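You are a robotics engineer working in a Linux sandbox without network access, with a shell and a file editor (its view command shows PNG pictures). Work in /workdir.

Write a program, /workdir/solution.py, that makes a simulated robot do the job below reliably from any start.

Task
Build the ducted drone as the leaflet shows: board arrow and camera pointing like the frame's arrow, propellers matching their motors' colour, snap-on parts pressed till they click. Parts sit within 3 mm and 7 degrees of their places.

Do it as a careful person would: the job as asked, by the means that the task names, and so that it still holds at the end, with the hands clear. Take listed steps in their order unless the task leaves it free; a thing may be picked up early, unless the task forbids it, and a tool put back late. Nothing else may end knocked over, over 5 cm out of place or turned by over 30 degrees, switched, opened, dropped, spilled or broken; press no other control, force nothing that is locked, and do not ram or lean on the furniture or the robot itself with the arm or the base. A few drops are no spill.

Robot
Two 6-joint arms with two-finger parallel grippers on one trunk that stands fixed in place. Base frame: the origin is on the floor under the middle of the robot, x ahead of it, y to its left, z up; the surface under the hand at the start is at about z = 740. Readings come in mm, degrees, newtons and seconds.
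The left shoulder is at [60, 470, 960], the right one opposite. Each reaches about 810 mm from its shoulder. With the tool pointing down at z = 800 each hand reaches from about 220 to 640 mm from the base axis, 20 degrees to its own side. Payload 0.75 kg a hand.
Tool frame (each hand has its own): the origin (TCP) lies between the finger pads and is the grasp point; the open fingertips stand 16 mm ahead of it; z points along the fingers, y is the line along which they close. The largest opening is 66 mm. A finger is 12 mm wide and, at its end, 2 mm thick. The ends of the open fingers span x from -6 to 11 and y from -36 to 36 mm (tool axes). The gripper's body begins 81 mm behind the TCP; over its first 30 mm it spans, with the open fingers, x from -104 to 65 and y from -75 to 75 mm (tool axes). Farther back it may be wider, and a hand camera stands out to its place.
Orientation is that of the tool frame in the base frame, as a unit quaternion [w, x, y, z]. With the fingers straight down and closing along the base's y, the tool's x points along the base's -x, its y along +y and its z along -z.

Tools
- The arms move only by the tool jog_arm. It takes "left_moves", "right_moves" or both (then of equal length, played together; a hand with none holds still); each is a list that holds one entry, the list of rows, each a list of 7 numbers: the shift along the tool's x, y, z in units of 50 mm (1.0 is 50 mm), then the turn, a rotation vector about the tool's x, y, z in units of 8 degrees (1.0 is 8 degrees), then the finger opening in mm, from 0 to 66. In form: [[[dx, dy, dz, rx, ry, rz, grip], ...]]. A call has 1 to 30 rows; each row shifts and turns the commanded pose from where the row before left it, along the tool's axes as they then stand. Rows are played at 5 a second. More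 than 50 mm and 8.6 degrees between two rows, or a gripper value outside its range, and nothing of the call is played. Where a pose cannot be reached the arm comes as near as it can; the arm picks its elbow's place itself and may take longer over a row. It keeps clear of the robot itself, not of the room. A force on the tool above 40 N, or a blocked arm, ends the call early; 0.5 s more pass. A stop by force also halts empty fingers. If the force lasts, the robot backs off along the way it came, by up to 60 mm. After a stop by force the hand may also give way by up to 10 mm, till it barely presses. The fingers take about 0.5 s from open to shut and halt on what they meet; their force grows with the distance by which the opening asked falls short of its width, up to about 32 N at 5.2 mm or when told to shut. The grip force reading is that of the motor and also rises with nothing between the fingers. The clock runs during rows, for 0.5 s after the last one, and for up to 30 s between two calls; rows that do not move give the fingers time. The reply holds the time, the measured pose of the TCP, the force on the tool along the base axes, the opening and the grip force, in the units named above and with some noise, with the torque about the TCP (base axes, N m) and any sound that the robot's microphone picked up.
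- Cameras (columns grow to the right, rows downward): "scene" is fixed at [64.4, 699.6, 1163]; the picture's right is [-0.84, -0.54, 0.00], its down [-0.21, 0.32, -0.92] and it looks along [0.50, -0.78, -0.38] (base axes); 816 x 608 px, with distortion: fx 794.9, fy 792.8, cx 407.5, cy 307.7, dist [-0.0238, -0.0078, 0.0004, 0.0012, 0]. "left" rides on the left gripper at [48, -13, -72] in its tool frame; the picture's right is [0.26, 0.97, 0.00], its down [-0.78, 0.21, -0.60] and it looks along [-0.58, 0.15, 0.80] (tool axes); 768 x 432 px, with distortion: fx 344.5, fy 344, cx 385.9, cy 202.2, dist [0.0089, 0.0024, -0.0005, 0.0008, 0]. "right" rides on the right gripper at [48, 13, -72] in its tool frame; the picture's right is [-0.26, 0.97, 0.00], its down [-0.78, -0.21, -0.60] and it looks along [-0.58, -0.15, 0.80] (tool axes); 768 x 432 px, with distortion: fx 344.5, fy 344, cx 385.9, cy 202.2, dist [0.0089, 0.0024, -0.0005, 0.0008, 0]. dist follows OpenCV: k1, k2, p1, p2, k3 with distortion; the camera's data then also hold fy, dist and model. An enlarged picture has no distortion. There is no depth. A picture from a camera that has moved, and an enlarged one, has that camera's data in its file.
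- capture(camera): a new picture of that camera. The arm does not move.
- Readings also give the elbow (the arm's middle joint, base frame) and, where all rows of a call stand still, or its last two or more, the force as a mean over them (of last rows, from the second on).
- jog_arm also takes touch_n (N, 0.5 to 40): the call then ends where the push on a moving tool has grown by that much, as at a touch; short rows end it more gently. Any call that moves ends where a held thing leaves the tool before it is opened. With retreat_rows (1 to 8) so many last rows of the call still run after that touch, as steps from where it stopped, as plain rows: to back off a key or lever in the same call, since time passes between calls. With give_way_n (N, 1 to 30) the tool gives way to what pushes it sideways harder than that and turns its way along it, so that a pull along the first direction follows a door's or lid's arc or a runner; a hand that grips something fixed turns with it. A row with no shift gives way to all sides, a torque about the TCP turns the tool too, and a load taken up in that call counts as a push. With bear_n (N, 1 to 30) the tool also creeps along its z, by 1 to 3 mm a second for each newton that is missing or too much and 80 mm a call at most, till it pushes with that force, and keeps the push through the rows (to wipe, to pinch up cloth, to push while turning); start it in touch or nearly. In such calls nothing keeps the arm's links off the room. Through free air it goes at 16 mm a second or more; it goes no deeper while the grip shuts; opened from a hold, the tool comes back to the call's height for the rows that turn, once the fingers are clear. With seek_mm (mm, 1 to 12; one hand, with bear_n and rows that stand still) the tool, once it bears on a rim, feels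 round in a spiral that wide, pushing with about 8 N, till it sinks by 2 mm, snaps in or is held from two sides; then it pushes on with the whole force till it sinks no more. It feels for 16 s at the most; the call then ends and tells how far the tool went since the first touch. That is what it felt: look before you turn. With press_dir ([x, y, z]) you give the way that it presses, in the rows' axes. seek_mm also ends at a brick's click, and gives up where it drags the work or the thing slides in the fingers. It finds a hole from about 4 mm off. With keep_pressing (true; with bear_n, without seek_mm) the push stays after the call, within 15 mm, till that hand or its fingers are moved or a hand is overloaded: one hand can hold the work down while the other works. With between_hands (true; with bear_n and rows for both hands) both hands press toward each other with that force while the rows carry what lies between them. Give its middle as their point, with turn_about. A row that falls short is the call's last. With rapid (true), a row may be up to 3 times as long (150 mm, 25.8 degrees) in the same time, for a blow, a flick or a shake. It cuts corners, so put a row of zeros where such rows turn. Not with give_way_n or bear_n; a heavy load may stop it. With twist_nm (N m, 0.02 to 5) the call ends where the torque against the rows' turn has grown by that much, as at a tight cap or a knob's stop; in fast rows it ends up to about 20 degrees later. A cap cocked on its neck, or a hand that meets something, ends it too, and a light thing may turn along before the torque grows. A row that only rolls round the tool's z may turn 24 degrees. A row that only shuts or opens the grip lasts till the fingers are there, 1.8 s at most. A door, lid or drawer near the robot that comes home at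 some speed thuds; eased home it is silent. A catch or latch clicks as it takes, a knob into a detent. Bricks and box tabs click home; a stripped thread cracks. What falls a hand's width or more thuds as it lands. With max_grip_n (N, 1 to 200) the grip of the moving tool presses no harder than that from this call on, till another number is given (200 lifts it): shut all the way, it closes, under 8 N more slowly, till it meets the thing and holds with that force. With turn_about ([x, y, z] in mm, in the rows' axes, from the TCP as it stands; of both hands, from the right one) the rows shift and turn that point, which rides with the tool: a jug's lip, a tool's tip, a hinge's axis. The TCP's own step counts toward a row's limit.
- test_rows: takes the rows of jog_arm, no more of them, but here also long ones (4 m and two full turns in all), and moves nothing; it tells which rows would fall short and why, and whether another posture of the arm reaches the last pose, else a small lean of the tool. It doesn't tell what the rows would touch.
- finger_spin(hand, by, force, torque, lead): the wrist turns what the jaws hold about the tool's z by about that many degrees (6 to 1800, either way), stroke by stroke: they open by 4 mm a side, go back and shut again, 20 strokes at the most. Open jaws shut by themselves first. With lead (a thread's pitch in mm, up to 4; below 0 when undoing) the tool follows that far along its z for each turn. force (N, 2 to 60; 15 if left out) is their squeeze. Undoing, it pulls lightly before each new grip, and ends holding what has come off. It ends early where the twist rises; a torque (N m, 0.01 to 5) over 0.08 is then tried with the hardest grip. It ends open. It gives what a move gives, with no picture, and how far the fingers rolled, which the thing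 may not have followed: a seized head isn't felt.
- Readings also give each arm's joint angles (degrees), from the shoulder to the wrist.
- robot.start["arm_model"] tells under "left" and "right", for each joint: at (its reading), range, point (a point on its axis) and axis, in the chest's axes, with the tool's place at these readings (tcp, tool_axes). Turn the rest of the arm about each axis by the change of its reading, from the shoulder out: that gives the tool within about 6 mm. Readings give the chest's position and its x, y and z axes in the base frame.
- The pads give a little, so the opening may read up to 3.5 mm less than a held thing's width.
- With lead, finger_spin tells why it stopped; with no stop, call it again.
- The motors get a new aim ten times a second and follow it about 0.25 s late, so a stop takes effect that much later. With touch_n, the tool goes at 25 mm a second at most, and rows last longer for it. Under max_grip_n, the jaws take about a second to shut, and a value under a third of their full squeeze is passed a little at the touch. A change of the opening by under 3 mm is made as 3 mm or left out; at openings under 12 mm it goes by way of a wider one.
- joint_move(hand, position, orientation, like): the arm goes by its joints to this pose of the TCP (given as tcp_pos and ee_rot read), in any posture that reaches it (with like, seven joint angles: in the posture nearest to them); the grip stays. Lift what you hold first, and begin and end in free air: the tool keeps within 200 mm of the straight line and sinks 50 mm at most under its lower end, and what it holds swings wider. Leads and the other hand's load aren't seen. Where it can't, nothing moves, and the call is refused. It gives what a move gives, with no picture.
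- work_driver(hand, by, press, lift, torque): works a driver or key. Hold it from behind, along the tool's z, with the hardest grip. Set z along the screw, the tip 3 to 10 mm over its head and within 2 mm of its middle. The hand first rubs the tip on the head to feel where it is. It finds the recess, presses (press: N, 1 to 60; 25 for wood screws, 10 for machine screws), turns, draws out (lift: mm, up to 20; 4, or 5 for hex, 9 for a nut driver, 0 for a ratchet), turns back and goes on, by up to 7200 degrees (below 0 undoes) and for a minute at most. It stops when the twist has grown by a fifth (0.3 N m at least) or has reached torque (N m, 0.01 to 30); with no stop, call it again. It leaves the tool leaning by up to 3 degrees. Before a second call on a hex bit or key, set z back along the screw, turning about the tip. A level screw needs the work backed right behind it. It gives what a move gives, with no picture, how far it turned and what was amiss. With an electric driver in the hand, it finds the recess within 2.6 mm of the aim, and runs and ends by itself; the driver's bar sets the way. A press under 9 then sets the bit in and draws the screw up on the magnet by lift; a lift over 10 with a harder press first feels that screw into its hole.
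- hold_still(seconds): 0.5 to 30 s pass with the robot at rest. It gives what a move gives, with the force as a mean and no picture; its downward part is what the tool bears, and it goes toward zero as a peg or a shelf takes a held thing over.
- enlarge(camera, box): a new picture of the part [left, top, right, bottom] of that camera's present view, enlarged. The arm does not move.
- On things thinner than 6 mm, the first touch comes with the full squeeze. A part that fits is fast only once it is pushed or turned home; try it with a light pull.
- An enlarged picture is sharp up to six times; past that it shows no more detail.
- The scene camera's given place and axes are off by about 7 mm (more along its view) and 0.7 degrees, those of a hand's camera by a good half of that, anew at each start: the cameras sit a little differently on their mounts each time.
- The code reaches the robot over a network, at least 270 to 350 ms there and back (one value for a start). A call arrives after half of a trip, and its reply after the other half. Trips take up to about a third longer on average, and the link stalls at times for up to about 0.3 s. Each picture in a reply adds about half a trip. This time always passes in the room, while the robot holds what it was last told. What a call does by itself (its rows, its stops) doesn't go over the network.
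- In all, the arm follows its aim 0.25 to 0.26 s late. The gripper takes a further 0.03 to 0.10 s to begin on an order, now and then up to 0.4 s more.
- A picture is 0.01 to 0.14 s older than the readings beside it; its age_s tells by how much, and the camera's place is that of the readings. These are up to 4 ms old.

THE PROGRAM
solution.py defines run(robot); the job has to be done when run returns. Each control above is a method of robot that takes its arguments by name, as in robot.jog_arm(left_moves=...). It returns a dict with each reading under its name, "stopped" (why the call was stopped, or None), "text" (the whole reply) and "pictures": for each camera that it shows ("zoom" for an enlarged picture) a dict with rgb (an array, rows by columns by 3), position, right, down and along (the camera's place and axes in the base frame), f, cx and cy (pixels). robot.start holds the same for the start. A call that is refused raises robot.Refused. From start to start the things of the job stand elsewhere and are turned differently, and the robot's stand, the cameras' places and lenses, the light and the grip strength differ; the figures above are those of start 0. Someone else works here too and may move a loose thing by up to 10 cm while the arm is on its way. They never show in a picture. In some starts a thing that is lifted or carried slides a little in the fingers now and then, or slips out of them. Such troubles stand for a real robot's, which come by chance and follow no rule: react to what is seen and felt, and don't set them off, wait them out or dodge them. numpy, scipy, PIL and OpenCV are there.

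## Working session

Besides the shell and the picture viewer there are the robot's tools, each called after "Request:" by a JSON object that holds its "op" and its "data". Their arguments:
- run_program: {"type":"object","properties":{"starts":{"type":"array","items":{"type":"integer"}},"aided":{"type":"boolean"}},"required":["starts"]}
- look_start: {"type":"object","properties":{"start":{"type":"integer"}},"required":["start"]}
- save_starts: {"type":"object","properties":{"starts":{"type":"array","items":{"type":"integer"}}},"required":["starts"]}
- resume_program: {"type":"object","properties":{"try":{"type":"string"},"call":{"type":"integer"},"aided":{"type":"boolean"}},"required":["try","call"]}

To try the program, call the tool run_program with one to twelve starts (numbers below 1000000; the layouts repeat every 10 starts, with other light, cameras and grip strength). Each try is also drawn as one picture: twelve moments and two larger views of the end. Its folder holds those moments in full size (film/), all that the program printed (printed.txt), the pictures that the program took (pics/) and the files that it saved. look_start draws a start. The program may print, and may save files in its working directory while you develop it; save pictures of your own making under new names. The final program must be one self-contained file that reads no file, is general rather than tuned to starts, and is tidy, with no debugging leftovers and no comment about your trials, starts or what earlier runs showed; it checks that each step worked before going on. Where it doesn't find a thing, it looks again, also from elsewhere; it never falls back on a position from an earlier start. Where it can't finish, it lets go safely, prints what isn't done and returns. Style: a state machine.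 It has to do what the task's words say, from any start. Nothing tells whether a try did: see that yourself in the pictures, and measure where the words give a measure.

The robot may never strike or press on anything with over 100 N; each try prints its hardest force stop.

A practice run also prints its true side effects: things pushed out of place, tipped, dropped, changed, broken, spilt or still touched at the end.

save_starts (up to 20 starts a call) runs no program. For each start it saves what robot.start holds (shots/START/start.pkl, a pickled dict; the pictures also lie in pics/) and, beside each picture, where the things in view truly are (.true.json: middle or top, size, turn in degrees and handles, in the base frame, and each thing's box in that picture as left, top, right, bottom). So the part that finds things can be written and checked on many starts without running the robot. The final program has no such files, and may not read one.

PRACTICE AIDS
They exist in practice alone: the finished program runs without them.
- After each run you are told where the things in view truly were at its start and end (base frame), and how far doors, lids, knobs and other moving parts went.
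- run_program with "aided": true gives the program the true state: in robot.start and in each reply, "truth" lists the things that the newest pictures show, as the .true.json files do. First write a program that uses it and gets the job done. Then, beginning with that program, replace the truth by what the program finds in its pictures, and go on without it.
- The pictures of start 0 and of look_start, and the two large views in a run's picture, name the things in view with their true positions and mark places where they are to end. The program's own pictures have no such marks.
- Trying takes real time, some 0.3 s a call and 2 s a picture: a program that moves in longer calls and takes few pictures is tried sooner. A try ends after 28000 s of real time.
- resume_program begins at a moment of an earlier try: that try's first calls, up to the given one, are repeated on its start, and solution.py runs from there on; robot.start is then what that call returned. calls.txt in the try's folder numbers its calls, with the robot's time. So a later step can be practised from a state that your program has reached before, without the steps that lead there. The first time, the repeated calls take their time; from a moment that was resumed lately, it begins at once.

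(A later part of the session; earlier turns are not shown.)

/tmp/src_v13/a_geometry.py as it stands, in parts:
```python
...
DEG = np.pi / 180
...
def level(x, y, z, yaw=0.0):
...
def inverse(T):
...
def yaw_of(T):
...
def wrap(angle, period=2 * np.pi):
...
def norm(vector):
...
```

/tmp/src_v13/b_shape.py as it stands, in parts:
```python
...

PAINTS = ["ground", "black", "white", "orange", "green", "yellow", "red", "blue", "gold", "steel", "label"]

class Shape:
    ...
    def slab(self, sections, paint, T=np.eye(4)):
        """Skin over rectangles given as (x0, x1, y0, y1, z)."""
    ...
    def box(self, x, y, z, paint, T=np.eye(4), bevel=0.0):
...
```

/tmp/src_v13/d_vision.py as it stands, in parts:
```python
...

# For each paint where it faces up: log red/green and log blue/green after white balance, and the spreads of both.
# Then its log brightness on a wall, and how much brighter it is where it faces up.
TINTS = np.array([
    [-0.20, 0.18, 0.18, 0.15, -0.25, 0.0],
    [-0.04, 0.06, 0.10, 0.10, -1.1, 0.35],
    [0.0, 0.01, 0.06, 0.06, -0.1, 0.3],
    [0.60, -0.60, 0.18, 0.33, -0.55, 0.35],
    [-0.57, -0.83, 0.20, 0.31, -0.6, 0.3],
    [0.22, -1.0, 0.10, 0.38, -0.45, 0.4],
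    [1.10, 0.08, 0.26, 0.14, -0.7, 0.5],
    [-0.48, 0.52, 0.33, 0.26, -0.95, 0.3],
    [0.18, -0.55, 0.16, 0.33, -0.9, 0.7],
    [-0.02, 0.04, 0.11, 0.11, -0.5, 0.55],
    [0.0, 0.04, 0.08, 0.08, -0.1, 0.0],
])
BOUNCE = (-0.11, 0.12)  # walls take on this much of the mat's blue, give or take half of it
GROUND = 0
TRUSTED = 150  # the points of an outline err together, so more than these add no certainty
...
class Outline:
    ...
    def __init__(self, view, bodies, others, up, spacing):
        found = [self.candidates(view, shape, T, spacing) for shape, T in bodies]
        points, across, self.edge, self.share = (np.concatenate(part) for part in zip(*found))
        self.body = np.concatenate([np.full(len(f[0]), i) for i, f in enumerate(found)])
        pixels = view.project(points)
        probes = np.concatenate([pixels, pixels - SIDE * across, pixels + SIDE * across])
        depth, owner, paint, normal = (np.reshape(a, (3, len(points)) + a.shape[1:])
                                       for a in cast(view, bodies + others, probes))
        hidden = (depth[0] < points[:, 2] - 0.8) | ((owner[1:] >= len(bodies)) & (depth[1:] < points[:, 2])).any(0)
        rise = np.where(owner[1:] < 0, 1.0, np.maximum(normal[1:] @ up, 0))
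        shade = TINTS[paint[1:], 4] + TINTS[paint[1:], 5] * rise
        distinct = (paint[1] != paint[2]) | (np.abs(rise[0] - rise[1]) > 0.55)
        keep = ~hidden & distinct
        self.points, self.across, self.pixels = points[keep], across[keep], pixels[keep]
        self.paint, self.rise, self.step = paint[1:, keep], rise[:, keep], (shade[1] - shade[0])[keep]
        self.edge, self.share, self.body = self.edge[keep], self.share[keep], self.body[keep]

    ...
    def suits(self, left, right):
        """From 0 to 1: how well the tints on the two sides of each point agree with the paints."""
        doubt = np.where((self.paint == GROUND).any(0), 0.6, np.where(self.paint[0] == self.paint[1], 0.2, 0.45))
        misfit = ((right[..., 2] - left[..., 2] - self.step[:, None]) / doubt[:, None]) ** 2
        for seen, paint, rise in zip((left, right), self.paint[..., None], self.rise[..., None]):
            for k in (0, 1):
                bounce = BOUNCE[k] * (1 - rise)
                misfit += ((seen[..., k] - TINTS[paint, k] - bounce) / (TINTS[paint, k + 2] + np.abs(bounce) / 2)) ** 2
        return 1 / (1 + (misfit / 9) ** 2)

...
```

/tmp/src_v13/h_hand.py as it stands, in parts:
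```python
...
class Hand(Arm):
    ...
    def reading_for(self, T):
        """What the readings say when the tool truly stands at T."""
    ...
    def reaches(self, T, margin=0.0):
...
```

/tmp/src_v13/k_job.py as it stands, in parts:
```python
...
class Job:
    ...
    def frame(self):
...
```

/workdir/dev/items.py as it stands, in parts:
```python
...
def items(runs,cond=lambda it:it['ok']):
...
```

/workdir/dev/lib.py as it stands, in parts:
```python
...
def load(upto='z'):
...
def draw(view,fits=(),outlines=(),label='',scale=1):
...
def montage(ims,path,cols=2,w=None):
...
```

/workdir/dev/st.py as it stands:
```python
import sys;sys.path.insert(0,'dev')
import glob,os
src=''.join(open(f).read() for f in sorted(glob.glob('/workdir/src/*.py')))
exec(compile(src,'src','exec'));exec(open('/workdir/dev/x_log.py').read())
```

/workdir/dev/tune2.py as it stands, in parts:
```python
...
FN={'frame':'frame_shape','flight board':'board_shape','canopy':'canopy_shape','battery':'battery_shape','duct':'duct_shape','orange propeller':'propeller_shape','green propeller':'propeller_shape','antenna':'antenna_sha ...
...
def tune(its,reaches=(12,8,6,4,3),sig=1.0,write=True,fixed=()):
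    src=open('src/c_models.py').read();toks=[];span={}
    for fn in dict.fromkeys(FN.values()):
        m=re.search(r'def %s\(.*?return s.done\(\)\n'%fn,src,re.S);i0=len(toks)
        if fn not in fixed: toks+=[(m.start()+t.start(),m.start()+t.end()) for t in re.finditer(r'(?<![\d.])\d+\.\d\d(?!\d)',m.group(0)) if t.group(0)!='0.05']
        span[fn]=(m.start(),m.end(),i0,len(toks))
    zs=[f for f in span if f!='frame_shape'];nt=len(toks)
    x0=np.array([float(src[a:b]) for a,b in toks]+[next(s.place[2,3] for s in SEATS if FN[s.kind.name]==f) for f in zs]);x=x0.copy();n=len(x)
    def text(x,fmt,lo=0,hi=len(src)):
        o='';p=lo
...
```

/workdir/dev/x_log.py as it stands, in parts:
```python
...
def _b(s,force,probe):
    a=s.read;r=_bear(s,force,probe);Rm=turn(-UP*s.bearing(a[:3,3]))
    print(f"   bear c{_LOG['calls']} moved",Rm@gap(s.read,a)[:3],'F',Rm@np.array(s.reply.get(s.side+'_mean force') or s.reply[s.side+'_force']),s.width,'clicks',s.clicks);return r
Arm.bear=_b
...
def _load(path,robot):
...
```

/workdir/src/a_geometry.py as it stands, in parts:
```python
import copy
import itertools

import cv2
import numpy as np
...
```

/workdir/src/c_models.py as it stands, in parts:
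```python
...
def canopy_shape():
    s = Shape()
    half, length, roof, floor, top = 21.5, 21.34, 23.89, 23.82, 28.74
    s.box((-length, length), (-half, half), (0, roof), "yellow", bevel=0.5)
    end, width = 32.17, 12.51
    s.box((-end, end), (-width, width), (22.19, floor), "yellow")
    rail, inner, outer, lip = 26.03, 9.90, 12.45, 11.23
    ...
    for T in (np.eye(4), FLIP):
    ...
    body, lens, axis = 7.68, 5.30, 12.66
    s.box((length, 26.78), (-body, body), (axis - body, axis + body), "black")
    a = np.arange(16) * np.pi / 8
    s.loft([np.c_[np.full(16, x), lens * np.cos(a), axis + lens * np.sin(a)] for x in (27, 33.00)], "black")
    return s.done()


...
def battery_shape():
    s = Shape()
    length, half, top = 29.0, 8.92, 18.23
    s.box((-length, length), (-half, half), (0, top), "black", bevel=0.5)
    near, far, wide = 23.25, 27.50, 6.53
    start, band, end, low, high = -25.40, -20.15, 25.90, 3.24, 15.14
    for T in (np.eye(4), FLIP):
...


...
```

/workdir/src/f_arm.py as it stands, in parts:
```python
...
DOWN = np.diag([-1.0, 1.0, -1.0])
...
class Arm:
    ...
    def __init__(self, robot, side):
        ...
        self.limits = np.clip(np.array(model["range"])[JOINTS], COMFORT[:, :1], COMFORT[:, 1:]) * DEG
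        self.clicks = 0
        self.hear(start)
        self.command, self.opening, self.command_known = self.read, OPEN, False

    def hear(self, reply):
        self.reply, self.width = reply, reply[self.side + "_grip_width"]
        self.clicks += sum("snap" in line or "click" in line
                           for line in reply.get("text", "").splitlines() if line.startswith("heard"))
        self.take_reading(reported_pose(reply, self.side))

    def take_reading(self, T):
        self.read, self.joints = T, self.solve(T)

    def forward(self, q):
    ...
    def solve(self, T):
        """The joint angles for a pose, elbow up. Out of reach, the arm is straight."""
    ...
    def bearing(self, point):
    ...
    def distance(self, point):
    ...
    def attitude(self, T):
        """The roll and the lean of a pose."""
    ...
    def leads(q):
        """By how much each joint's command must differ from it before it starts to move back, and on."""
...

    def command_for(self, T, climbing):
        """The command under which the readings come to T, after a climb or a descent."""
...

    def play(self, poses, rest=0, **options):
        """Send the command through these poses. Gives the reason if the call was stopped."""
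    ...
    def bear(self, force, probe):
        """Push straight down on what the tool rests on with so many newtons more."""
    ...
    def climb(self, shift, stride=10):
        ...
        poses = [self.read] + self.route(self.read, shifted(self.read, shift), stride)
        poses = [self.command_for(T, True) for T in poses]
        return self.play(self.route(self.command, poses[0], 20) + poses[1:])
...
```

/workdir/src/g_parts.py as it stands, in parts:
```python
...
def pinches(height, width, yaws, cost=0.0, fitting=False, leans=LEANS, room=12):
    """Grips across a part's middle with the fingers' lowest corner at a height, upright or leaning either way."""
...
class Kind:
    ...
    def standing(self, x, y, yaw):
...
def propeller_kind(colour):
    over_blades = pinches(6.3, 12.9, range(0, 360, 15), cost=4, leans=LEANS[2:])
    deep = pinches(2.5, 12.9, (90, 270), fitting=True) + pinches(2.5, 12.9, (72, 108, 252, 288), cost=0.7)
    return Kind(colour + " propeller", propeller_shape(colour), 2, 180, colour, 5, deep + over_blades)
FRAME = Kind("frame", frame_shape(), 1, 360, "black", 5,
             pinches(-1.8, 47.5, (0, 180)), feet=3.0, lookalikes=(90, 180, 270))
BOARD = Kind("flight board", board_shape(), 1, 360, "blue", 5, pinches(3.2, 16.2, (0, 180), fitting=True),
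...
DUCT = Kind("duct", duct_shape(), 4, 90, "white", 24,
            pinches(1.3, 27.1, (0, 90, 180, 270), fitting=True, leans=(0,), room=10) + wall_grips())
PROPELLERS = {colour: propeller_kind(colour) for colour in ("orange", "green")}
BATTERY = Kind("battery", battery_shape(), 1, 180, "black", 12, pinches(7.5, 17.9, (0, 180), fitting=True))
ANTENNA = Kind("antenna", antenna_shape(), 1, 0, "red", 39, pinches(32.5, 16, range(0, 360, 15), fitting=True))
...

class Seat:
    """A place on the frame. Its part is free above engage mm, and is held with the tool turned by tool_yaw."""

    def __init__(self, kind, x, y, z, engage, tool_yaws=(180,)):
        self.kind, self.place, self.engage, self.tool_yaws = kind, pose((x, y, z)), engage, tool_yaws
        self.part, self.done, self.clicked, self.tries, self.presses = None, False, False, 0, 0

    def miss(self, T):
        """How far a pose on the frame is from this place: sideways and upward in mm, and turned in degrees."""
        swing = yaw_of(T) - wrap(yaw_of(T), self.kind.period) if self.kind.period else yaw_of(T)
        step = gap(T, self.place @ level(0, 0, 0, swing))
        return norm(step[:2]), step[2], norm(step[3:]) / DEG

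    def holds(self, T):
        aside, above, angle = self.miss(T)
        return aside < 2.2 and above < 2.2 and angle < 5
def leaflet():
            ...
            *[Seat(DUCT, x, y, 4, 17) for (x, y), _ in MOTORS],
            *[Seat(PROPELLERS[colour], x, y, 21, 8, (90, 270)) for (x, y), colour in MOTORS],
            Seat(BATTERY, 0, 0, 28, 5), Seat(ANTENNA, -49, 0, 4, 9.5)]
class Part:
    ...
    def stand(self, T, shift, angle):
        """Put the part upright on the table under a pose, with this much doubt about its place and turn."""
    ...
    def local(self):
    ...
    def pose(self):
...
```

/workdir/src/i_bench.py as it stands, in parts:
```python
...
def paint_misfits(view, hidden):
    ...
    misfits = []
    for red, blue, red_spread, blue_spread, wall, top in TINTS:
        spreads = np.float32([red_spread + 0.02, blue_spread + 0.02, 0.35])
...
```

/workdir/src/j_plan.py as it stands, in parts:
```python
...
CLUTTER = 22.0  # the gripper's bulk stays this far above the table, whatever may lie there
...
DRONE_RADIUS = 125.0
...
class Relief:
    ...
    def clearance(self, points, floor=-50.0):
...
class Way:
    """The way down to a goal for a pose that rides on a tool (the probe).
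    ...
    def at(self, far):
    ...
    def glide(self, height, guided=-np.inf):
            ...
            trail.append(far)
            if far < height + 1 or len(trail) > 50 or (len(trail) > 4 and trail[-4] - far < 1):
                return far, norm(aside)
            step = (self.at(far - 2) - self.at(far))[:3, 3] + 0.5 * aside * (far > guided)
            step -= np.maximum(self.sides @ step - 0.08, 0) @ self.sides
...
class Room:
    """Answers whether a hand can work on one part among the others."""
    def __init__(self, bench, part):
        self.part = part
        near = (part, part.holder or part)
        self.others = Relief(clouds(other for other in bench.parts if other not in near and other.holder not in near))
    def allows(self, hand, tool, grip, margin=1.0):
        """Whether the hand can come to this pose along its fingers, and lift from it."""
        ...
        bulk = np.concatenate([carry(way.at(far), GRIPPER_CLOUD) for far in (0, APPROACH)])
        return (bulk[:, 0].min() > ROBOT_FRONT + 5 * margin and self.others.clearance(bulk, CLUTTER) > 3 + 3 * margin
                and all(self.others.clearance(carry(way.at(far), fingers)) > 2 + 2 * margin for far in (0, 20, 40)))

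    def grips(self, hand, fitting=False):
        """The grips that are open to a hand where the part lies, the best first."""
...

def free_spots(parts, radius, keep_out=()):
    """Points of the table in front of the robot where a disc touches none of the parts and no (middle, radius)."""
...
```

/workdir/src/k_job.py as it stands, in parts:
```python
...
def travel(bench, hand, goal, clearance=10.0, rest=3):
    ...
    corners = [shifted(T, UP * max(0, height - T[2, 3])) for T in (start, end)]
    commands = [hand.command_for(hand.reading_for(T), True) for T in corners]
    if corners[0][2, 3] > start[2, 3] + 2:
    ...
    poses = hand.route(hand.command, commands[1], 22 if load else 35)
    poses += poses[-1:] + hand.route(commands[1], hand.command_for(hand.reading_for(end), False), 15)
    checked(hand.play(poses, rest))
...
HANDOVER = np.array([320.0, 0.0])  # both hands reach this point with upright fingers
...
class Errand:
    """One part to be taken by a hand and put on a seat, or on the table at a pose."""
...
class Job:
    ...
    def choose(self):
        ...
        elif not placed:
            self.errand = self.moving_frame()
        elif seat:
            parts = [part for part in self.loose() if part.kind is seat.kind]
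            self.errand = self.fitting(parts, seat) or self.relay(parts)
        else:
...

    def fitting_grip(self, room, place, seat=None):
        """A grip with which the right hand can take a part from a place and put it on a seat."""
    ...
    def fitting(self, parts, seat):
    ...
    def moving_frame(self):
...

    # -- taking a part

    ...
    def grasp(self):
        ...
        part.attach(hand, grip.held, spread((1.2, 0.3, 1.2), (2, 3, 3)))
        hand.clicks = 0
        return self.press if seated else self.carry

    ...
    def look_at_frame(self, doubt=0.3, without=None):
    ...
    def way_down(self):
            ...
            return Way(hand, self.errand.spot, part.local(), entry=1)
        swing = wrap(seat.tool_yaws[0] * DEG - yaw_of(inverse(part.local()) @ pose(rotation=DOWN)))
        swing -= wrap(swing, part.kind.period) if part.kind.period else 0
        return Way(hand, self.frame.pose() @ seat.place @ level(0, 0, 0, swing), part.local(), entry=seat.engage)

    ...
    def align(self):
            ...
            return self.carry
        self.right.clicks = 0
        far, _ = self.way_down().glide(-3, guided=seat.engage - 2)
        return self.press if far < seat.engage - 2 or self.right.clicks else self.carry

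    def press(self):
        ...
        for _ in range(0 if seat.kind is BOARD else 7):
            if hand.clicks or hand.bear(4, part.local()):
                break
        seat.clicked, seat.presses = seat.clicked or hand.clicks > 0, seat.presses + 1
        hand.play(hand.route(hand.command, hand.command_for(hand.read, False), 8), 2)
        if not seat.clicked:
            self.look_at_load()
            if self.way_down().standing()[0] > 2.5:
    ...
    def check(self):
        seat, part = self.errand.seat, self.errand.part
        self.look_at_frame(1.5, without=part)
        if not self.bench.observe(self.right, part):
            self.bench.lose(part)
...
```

View /tmp/a.png

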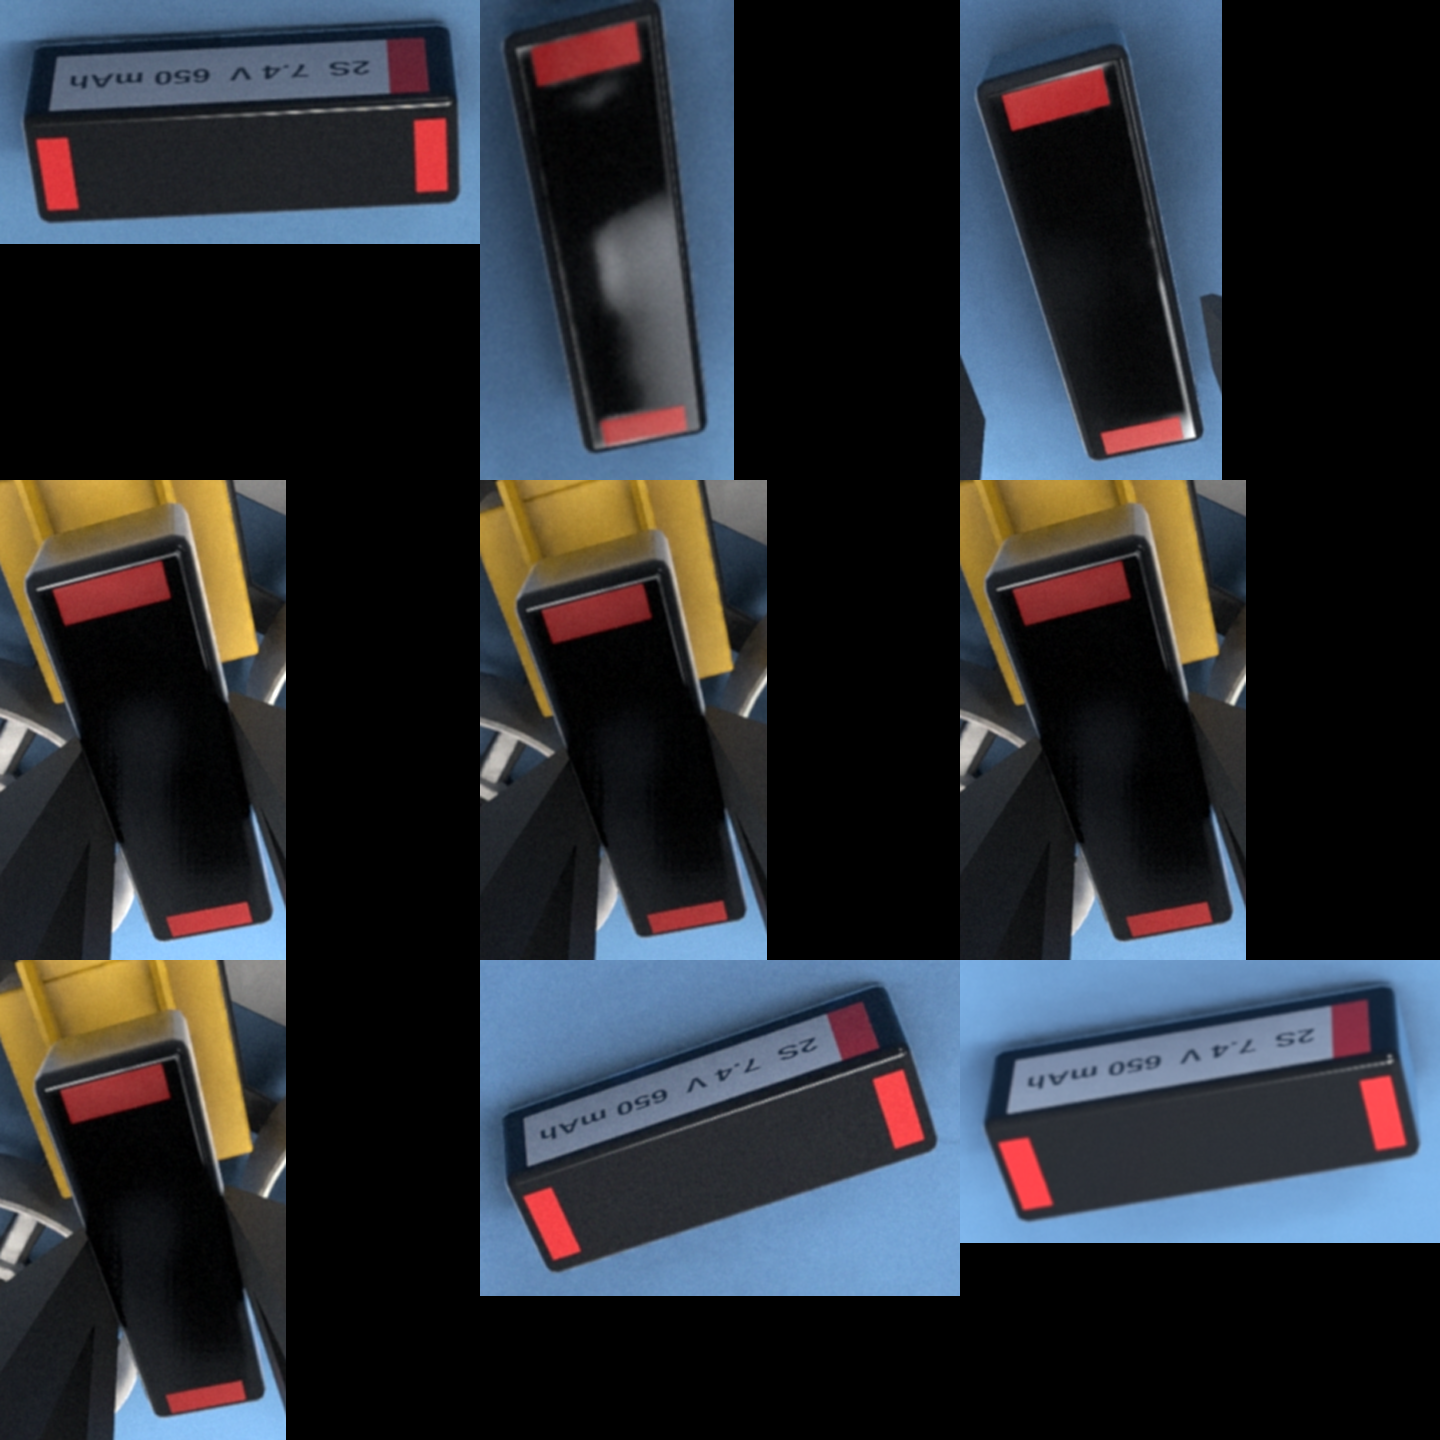

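```bash
cd /workdir && cp -r src /tmp/src_v16 && python3 - <<'E'
import re
def sub(f,a,b,n=1):
    s=open(f).read();assert s.count(a)>=1,(f,a);open(f,'w').write(s.replace(a,b) if n==0 else s.replace(a,b,n))
sub('src/b_shape.py','"gold", "steel", "label"]','"gold", "steel", "label", "gloss"]')
s=open('src/d_vision.py').read()
a=s.index('# For each paint');b=s.index('BOUNCE =')
s=s[:a]+'''# For each paint where it faces up: log red/green and log blue/green after white balance, and the spreads of both.
# Then its log brightness on a wall, how much brighter it is where it faces up, and the spread of that.
TINTS = np.array([
    [-0.20, 0.18, 0.18, 0.15, -0.25, 0.0, 0.5],
    [-0.04, 0.06, 0.10, 0.10, -1.1, 0.35, 0.32],
    [0.0, 0.01, 0.06, 0.06, -0.1, 0.3, 0.32],
    [0.60, -0.60, 0.18, 0.33, -0.55, 0.35, 0.32],
    [-0.57, -0.83, 0.20, 0.31, -0.6, 0.3, 0.32],
    [0.22, -1.0, 0.10, 0.38, -0.45, 0.4, 0.32],
    [1.10, 0.08, 0.26, 0.14, -0.7, 0.5, 0.32],
    [-0.48, 0.52, 0.33, 0.26, -0.95, 0.3, 0.32],
    [0.18, -0.55, 0.16, 0.33, -0.9, 0.7, 0.32],
    [-0.02, 0.04, 0.11, 0.11, -0.5, 0.55, 0.32],
    [0.0, 0.04, 0.08, 0.08, -0.1, 0.0, 0.32],
    [-0.10, 0.15, 0.18, 0.20, -1.4, 0.0, 0.6],
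])
'''+s[b:]
s=s.replace('''distinct = (paint[1] != paint[2]) | (np.abs(rise[0] - rise[1]) > 0.55)''','''distinct = (paint[1] != paint[2]) | ((np.abs(rise[0] - rise[1]) > 0.55) & (shade[0] != shade[1]))''')
s=s.replace('''doubt = np.where((self.paint == GROUND).any(0), 0.6, np.where(self.paint[0] == self.paint[1], 0.2, 0.45))''','''doubt = np.where(self.paint[0] == self.paint[1], 0.2, np.hypot(*TINTS[self.paint, 6]))''')
open('src/d_vision.py','w').write(s)
sub('src/i_bench.py','wall, top in TINTS:','wall, top, _ in TINTS:')
sub('src/c_models.py','(axis - body, axis + body), "black")','(axis - body, axis + body), "gloss")')
sub('src/c_models.py','for x in (27, 33.00)], "black")','for x in (27, 33.00)], "gloss")')
sub('src/c_models.py','''    length, half, top = 29.0, 8.92, 18.23
    s.box((-length, length), (-half, half), (0, top), "black", bevel=0.5)
''','''    length, half, top, r = 29.0, 9.00, 18.0, 1.50
    rounding = [(0, r), (0.3 * r, 0.3 * r), (r, 0), (top - r, 0), (top - 0.3 * r, 0.3 * r), (top, r)]
    s.slab([(inset - length, length - inset, inset - half, half - inset, z) for z, inset in rounding], "gloss")
''')
E
cat > /tmp/t.py <<'E'
import sys;sys.path.insert(0,'dev')
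from tune2 import *
runs=['016_start0','016_start1','016_start3','016_start4','015_start0','015_start1','015_start2','014_start0','014_start1']
its=[]
for it in items(runs,lambda it:it['kind']=='battery' and (it['ok'] or it['n'] in(168,170) and it['where']=='hand')):
    it['group']=[('battery',np.eye(4))];it['prior']=it['guess'];its.append(it)
print(len(its))
tune(its,fixed=[f for f in FN.values() if f!='battery_shape'])
ims=[]
for it in its[:6]:
    class F: outline=it['o'];hits=it['hits']
    ims.append(draw(it['view'],[F],label=f"{it['hits'].mean():.2f}"))
montage(ims,'/tmp/a.png',2)
E
python3 /tmp/t.py
```

```text
Traceback (most recent call last):
  File "/tmp/t.py", line 5, in <module>
    for it in items(runs,lambda it:it['kind']=='battery' and (it['ok'] or it['n'] in(168,170) and it['where']=='hand')):
              ~~~~~^^^^^^^^^^^^^^^^^^^^^^^^^^^^^^^^^^^^^^^^^^^^^^^^^^^^^^^^^^^^^^^^^^^^^^^^^^^^^^^^^^^^^^^^^^^^^^^^^^^^
  File "/workdir/dev/items.py", line 12, in items
    for it in pickle.load(open(f'/workdir/runs/{run}/log.pkl','rb'))['items']:
                          ~~~~^^^^^^^^^^^^^^^^^^^^^^^^^^^^^^^^^^^^^
FileNotFoundError: [Errno 2] No such file or directory: '/workdir/runs/015_start0/log.pkl'
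```

View /tmp/a.png

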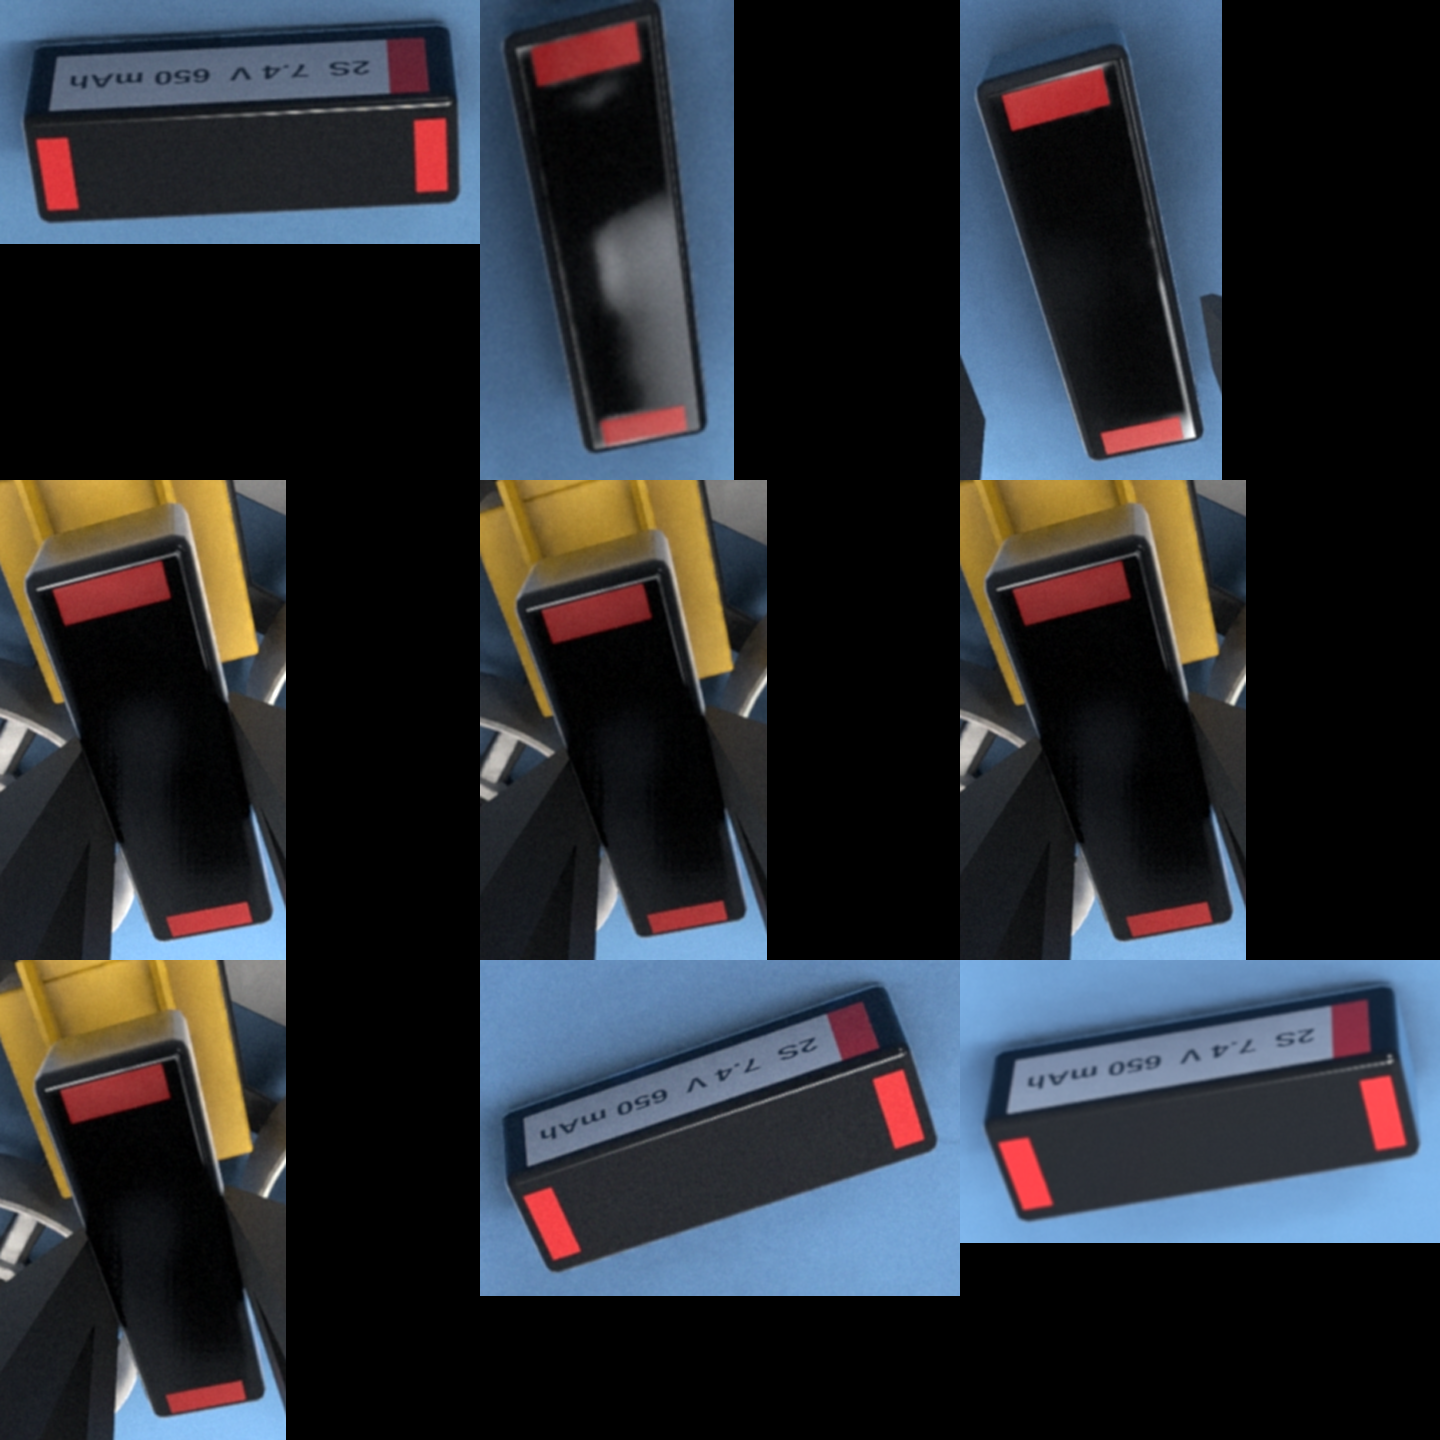

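```bash
cd /workdir && sed -i "s/,'015_start0','015_start1','015_start2'//" /tmp/t.py && python3 /tmp/t.py
```

```text
10
frame_shape 
board_shape 
canopy_shape 
battery_shape 9.00>9.26 1.50>1.36 23.25>23.14 27.50>27.38 6.53>6.12 25.90>25.42 3.24>3.72 15.14>16.14
duct_shape 
propeller_shape 
antenna_shape 
seats board 10.00>10.00(0.02) canopy 4.00>4.00(0.02) battery 28.00>28.00(0.02) duct 4.00>4.00(0.02) propeller 21.00>21.00(0.02) antenna 4.00>4.00(0.02)
battery 10 q,dz [ 0.83 -1.74] minq 0.66
```

View /tmp/a.png

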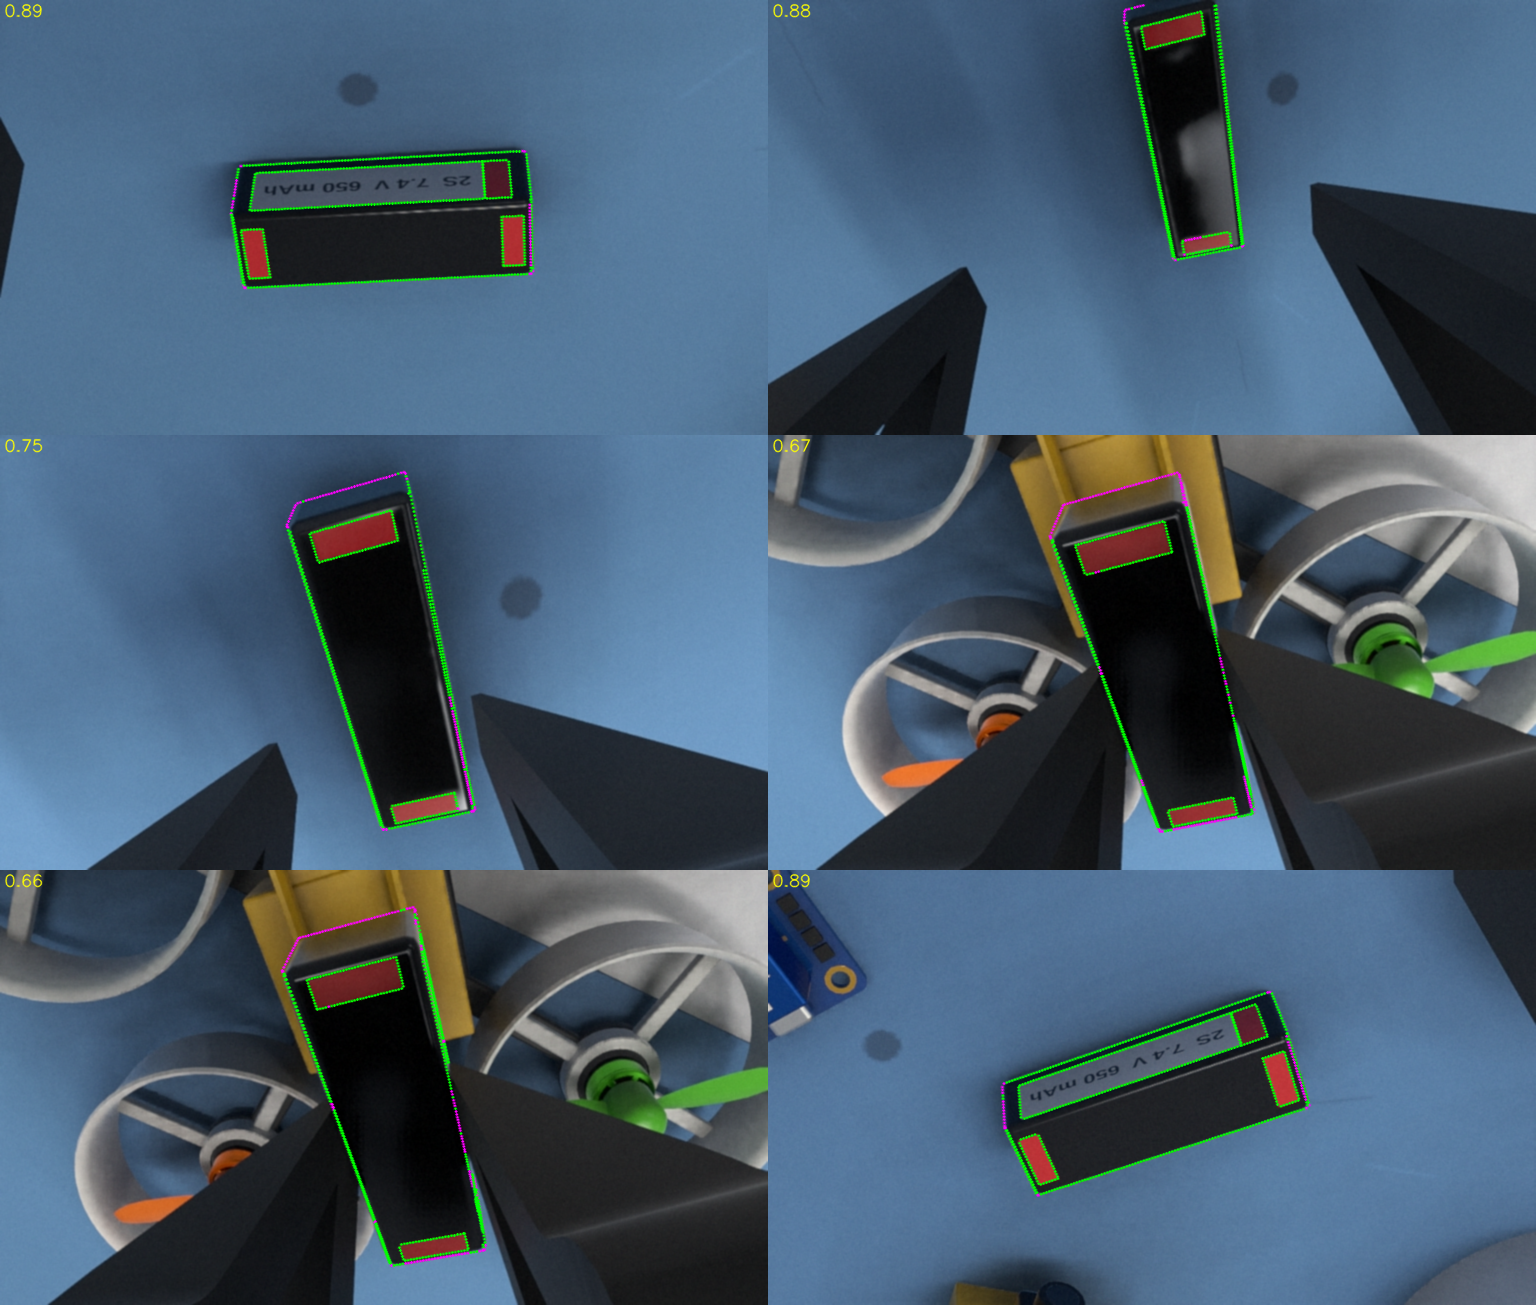

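```bash
cd /workdir && sed -i 's/length, half, top, r = 29.0, 9.26, 18.0, 1.36/length, half, top, r = 28.80, 9.26, 18.0, 1.36/' src/c_models.py && python3 /tmp/t.py | grep batt; cat > dev/ed.py <<'E'
def sub(f,a,b,n=1):
    f='/workdir/src/'+f if '/' not in f else f
    s=open(f).read();assert s.count(a)>=1,(f,a);assert n==0 or s.count(a)==n,(s.count(a),a);open(f,'w').write(s.replace(a,b))
def between(f,a,b,new):
    f='/workdir/src/'+f if '/' not in f else f
    s=open(f).read();i=s.index(a);j=s.index(b,i+1) if b else len(s);open(f,'w').write(s[:i]+new+s[j:])
E
python3 - <<'E'
import sys;sys.path.insert(0,'/workdir/dev')
from ed import *
sub('g_parts.py','deep = pinches(2.5, 12.9, (90, 270), fitting=True) + pinches(2.5, 12.9, (72, 108, 252, 288), cost=0.7)','deep = pinches(4.2, 12.9, (90, 270), fitting=True) + pinches(4.2, 12.9, (72, 108, 252, 288), cost=0.7)')
sub('g_parts.py','pinches(1.3, 27.1,','pinches(2.2, 27.1,')
sub('g_parts.py','pinches(-1.8, 47.5, (0, 180)), feet','pinches(-1.2, 47.5, (0, 180)) + pinches(4.8, 37.7, (90, 270), cost=1), feet')
sub('g_parts.py','pinches(7.5, 17.9,','pinches(7.5, 18.5,')
sub('f_arm.py','''        self.clicks += sum("snap" in line or "click" in line
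                           for line in reply.get("text", "").splitlines() if line.startswith("heard"))
''','''        for line in reply.get("text", "").splitlines():
            if line.startswith("heard"):
                self.sounds += [word for word in re.findall("[a-z]+", line) if word in ("snap", "pop")]
''')
sub('f_arm.py','self.clicks = 0\n','self.sounds = []\n')
sub('f_arm.py','''    def take_reading(''','''    def clicked(self):
        """Whether a part has snapped on since the sounds were last cleared, and not popped off again."""
        return self.sounds[-1:] == ["snap"]

    def take_reading(''')
sub('a_geometry.py','import itertools\n','import itertools\nimport re\n')
between('f_arm.py','    def command_for(','    def play(','''    def command_for(self, T, heading):
        """The command under which the readings come to T after a climb (1) or a descent (-1), or rest there (0)."""
        q = self.solve(T)
        back, on = self.leads(q)
        lead = (back + on) / 2
        lead[1] += heading * (back[1] - on[1]) / 2
        return self.forward(q + lead)

''')
sub('f_arm.py','self.command_for(T, True)','self.command_for(T, 1)')
sub('k_job.py','hand.reading_for(T), True)','hand.reading_for(T), 1)')
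sub('k_job.py','hand.reading_for(end), False)','hand.reading_for(end), -1)')
sub('k_job.py','hand.command_for(hand.read, False)','hand.command_for(hand.read, 0)')
sub('k_job.py','        hand.clicks = 0\n','        hand.sounds.clear()\n')
sub('k_job.py','        self.right.clicks = 0\n','')
sub('k_job.py','or self.right.clicks else','or self.right.clicked() else')
sub('k_job.py','''            if hand.clicks or hand.bear(4, part.local()):
                break
        seat.clicked, seat.presses = seat.clicked or hand.clicks > 0, seat.presses + 1
''','''            if hand.clicked() or norm(hand.reply["right_force"]) > 34 or hand.bear(4, part.local()):
                break
        seat.presses += 1
''')
sub('k_job.py','        if not seat.clicked:\n','        if not hand.clicked():\n')
sub('k_job.py','''        self.look_at_frame(1.5, without=part)
''','''        seat.clicked = self.right.clicked() if self.right.sounds else seat.clicked
        self.look_at_frame(1.5, without=part)
''')
sub('j_plan.py','''            if far < height + 1 or len(trail)''','''            if far < height + 0.7 or len(trail)''')
sub('j_plan.py','''            step = (self.at(far - 2) - self.at(far))[:3, 3] + 0.5 * aside * (far > guided)''','''            step = (self.at(far - min(2, far - height + 0.3)) - self.at(far))[:3, 3] + 0.5 * aside * (far > guided)''')
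sub('j_plan.py','''self.others.clearance(bulk, CLUTTER) > 3 + 3 * margin''','''self.others.clearance(bulk, self.floor) > 3 + 3 * margin''')
sub('j_plan.py','''        self.part = part
        near''','''        self.part, self.floor = part, max(CLUTTER, part.kind.top + part.kind.feet)
        near''')
sub('/workdir/dev/x_log.py',"'clicks',s.clicks","s.sounds")
E
cat > /tmp/t.py <<'E'
exec(open('dev/st.py').read())
J=_load('runs/016_start3/state_87.pkl',None);h=J.right
J.bench.parts=[J.frame]
for r in (600,630,660,690,720):
    o=''
    for yaw in range(0,360,15):
        J.frame.stand(level(60+r*np.cos(.65),-470+r*np.sin(.65),0,yaw*DEG),1,1)
        e=J.moving_frame();room=Room(J.bench,J.frame)
        o+='#' if e else '+' if next(room.grips(h),None) else '.'
    print(r,o)
E
python3 /tmp/t.py
```

```text
battery_shape 1.36>0.99 25.34>25.24 25.42>25.33 3.72>3.94
seats board 10.00>10.00(0.02) canopy 4.00>4.00(0.02) battery 28.00>28.00(0.02) duct 4.00>4.00(0.02) propeller 21.00>21.00(0.02) antenna 4.00>4.00(0.02)
battery 10 q,dz [ 0.82 -1.37] minq 0.64
600 ###+####################
630 ###+####################
660 ##++########++##++######
690 .++.+..####..++.+..####.
720 ........................
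```

```bash
cd /workdir && python3 - <<'E'
import sys;sys.path.insert(0,'/workdir/dev')
from ed import *
between('j_plan.py','    def grips(self','def free_spots','''    def grips(self, hand, place, choice=None):
        """The grips of a choice that are open to a hand if the part lies at a place, the best first."""
        ranked = []
        for grip in choice or self.part.kind.grips:
            tool = place @ grip.tool
            if hand.reaches(tool, 1):
                ranked.append((grip.cost + (hand.attitude(tool)[0] / (100 * DEG)) ** 2, grip))
        for _, grip in sorted(ranked, key=lambda entry: entry[0]):
            if self.allows(hand, place @ grip.tool, grip):
                yield grip


''')
between('g_parts.py','class Seat:','    def miss(','''class Seat:
    """A place on the frame. Its part is free above engage mm, and is held with the tool turned by tool_yaw."""

    def __init__(self, kind, x, y, z, engage, tool_yaw=180):
        self.kind, self.place, self.engage, self.tool_yaw = kind, pose((x, y, z)), engage, tool_yaw * DEG
        self.grips = [grip for grip in kind.grips if grip.fitting and abs(self.swing(grip.tool)[1]) < 0.01]
        self.part, self.done, self.clicked, self.tries, self.presses = None, False, False, 0, 0

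    def swing(self, tool):
        """For a tool's pose in the part's axes: the turn of the part on its seat, and what that leaves of tool_yaw."""
        wanted = wrap(self.tool_yaw - yaw_of(tool @ pose(rotation=DOWN)))
        rest = wrap(wanted, self.kind.period) if self.kind.period else 0.0
        return wanted - rest, rest

''')
sub('g_parts.py','21, 8, (90, 270))','21, 8, 90)')
between('k_job.py','        swing = wrap(seat.tool_yaws','        return Way(hand, self.frame','        swing, _ = seat.swing(inverse(part.local()))\n')
sub('k_job.py','self.errand = self.moving_frame()','self.errand = self.delivery([frame]) or self.relay([frame])')
sub('k_job.py','self.errand = self.fitting(parts, seat) or','self.errand = self.delivery(parts, seat) or')
between('k_job.py','    def fitting_grip(','    # -- taking a part','''    def last_grip(self, room, place, seat):
        """A grip with which the right hand can take a part from a place to its seat, or the frame to the site."""
        if seat:
            return next(room.grips(self.right, place, seat.grips), None)
        return next((grip for grip in room.grips(self.right, place)
                     if room.allows(self.right, self.site @ grip.tool, grip)), None)

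    def delivery(self, parts, seat=None):
        for part in sorted(parts, key=lambda part: (part.holder is None, norm(part.place()[:2] - HANDOVER))):
            grip = self.last_grip(Room(self.bench, part), part.pose(), seat)
            if grip:
                return Errand(self.right, part, grip, seat, None if seat else self.site)
        return None

    def relay(self, parts):
        """An errand that brings one of these parts to a free spot from which it can be delivered."""
        options = [(hand, part) for part in parts for hand in (self.left, self.right)]
        for hand, part in sorted(options, key=lambda option: option[0].distance(option[1].place())):
            room = Room(self.bench, part)
            for grip in itertools.islice(room.grips(hand, part.pose()), 4):
                spot = self.spot_for(hand, room, grip)
                if spot is not None:
                    return Errand(hand, part, grip, spot=spot)
        return None

    def spot_for(self, hand, room, grip):
        part, kind = room.part, room.part.kind
        seat = next((seat for seat in self.seats if seat.kind is kind), None)
        keep_out = [(self.site[:3, 3], DRONE_RADIUS - 10)] + [(HANDOVER, 45)] * (hand is self.right) if seat else []
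        spots = free_spots([other for other in self.bench.parts if other is not part], kind.radius + 18, keep_out)
        spots = spots[(self.right.distance(spots) < 555) & (self.right.distance(spots) > 300)]
        aim = HANDOVER if hand is self.left else part.place()[:2]
        for spot in spots[np.argsort(norm(spots - aim))][:40]:
            for swing in (0, 30, -30, 60, -60, 90, -90):
                yaw = yaw_of(part.pose()) + hand.bearing(spot) - hand.bearing(part.place()) + swing * DEG
                place = kind.standing(*spot, yaw)
                if room.allows(hand, place @ inverse(grip.held), grip, 1.5) and self.last_grip(room, place, seat):
                    return place
        return None

''')
E
python3 - <<'E'
import json
d=json.load(open('/workdir/shots/0/pics/000_scene.true.json'))
print(type(d)); 
for t in (d if isinstance(d,list) else d['things'] if 'things' in d else d.values()): print(str(t)[:200])
E
cat dev/lay2.py
```

```text
<class 'dict'>
{'name': 'ducted drone frame', 'centre': [528.0, -92.0, 756.0], 'size': [144.0, 136.0, 32.0], 'yaw': -90.0, 'tilt': 0, 'foot_top_z': [740.0, 772.0], 'box': [372, 294, 516, 372]}
{'name': 'flight board', 'centre': [426.0, -342.0, 746.0], 'size': [34.0, 34.0, 13.0], 'yaw': -57.0, 'tilt': 0, 'foot_top_z': [740.0, 753.0], 'box': [582, 286, 610, 300]}
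{'name': 'propeller duct', 'centre': [377.0, 72.0, 753.0], 'size': [85.0, 85.0, 26.0], 'yaw': -97.0, 'tilt': 0, 'foot_top_z': [740.0, 766.0], 'box': [449, 389, 538, 457]}
{'name': 'propeller duct', 'centre': [385.0, -189.0, 753.0], 'size': [85.0, 85.0, 26.0], 'yaw': -73.0, 'tilt': 0, 'foot_top_z': [740.0, 766.0], 'box': [549, 308, 621, 354]}
{'name': 'propeller duct', 'centre': [618.0, -285.0, 753.0], 'size': [85.0, 85.0, 26.0], 'yaw': -90.0, 'tilt': 0, 'foot_top_z': [740.0, 766.0], 'box': [431, 255, 490, 291]}
{'name': 'propeller duct', 'centre': [545.0, 60.0, 753.0], 'size': [85.0, 85.0, 26.0], 'yaw': -61.0, 'tilt': 0, 'foot_top_z': [740.0, 766.0], 'box': [323, 347, 403, 404]}
{'name': 'push-on propeller', 'centre': [428.0, 254.0, 748.0], 'size': [76.0, 13.0, 16.0], 'yaw': -90.0, 'tilt': 0, 'foot_top_z': [740.0, 756.0], 'box': [307, 483, 367, 530]}
{'name': 'push-on propeller', 'centre': [579.0, 239.0, 748.0], 'size': [76.0, 13.0, 16.0], 'yaw': -93.0, 'tilt': 0, 'foot_top_z': [740.0, 756.0], 'box': [192, 426, 256, 462]}
{'name': 'push-on propeller', 'centre': [636.0, 209.0, 748.0], 'size': [76.0, 13.0, 16.0], 'yaw': -112.0, 'tilt': 0, 'foot_top_z': [740.0, 756.0], 'box': [169, 404, 241, 428]}
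{'name': 'push-on propeller', 'centre': [521.0, 200.0, 748.0], 'size': [76.0, 13.0, 16.0], 'yaw': -127.0, 'tilt': 0, 'foot_top_z': [740.0, 756.0], 'box': [257, 432, 335, 452]}
{'name': 'camera canopy', 'centre': [683.0, -406.0, 754.0], 'size': [43.0, 65.0, 29.0], 'yaw': -90.0, 'tilt': 0, 'foot_top_z': [740.0, 769.0], 'box': [441, 231, 482, 256]}
{'name': 'clip-in battery', 'centre': [515.0, -414.0, 749.0], 'size': [19.0, 58.0, 18.0], 'yaw': -4.0, 'tilt': 0, 'foot_top_z': [740.0, 758.0], 'box': [545, 254, 573, 276]}
{'name': 'video antenna', 'centre': [708.0, 199.0, 762.0], 'size': [16.0, 16.0, 45.0], 'yaw': -86.0, 'tilt': 0, 'foot_top_z': [740.0, 785.0], 'box': [154, 356, 173, 398]}
{'name': 'thumb nut', 'centre': [450.0, 337.0, 746.0], 'size': [19.0, 20.0, 13.0], 'yaw': -90.0, 'tilt': 0, 'foot_top_z': [740.0, 753.0], 'box': [238, 532, 265, 559]}
{'name': 'thumb nut', 'centre': [508.0, 337.0, 746.0], 'size': [19.0, 20.0, 13.0], 'yaw': -90.0, 'tilt': 0, 'foot_top_z': [740.0, 753.0], 'box': [187, 507, 213, 533]}
{'name': 'spacer', 'centre': [450.0, 387.0, 752.0], 'size': [12.0, 12.0, 24.0], 'yaw': -90.0, 'tilt': 0, 'foot_top_z': [740.0, 764.0], 'box': [193, 559, 215, 597]}
import json,numpy as np,pickle,glob
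for s in range(10):
    T={}
    for ss in (s,s+10):
      for c in ('scene','left','right'):
        for t in json.load(open(f'shots/{ss}/pics/000_{c}.true.json'))['things']:
            T[(t['name'],round(t['centre'][0]/15),round(t['centre'][1]/15))]=t
    out=[]
    for k,t in sorted(T.items()):
        n=t['name'];x,y,_=t['centre']
        sh={'ducted drone frame':'F','flight board':'B','propeller duct':'D','push-on propeller':'P','camera canopy':'C','clip-in battery':'Y','video antenna':'A'}.get(n)
        if not sh: continue
        rl,rr=np.hypot(x-60,y-470),np.hypot(x-60,y+470)
        az=np.degrees(np.arctan2(y-470,x-60)) if rl<rr else np.degrees(np.arctan2(y+470,x-60))
        e=f"{sh}({x:.0f},{y:.0f}){'L' if rl<rr else 'R'}{min(rl,rr):.0f}"
        if sh=='P': e+=f"/{(t['yaw']-az+90)%180-90:.0f}"
        if sh in 'FCYB': e+=f"/{(t['yaw']-90-az+180)%360-180:.0f}"
        out.append(e)
    print(s,' '.join(out))
s=pickle.load(open('shots/0/start.pkl','rb'));print(s['arm_model']['right']);print(s.keys())
```

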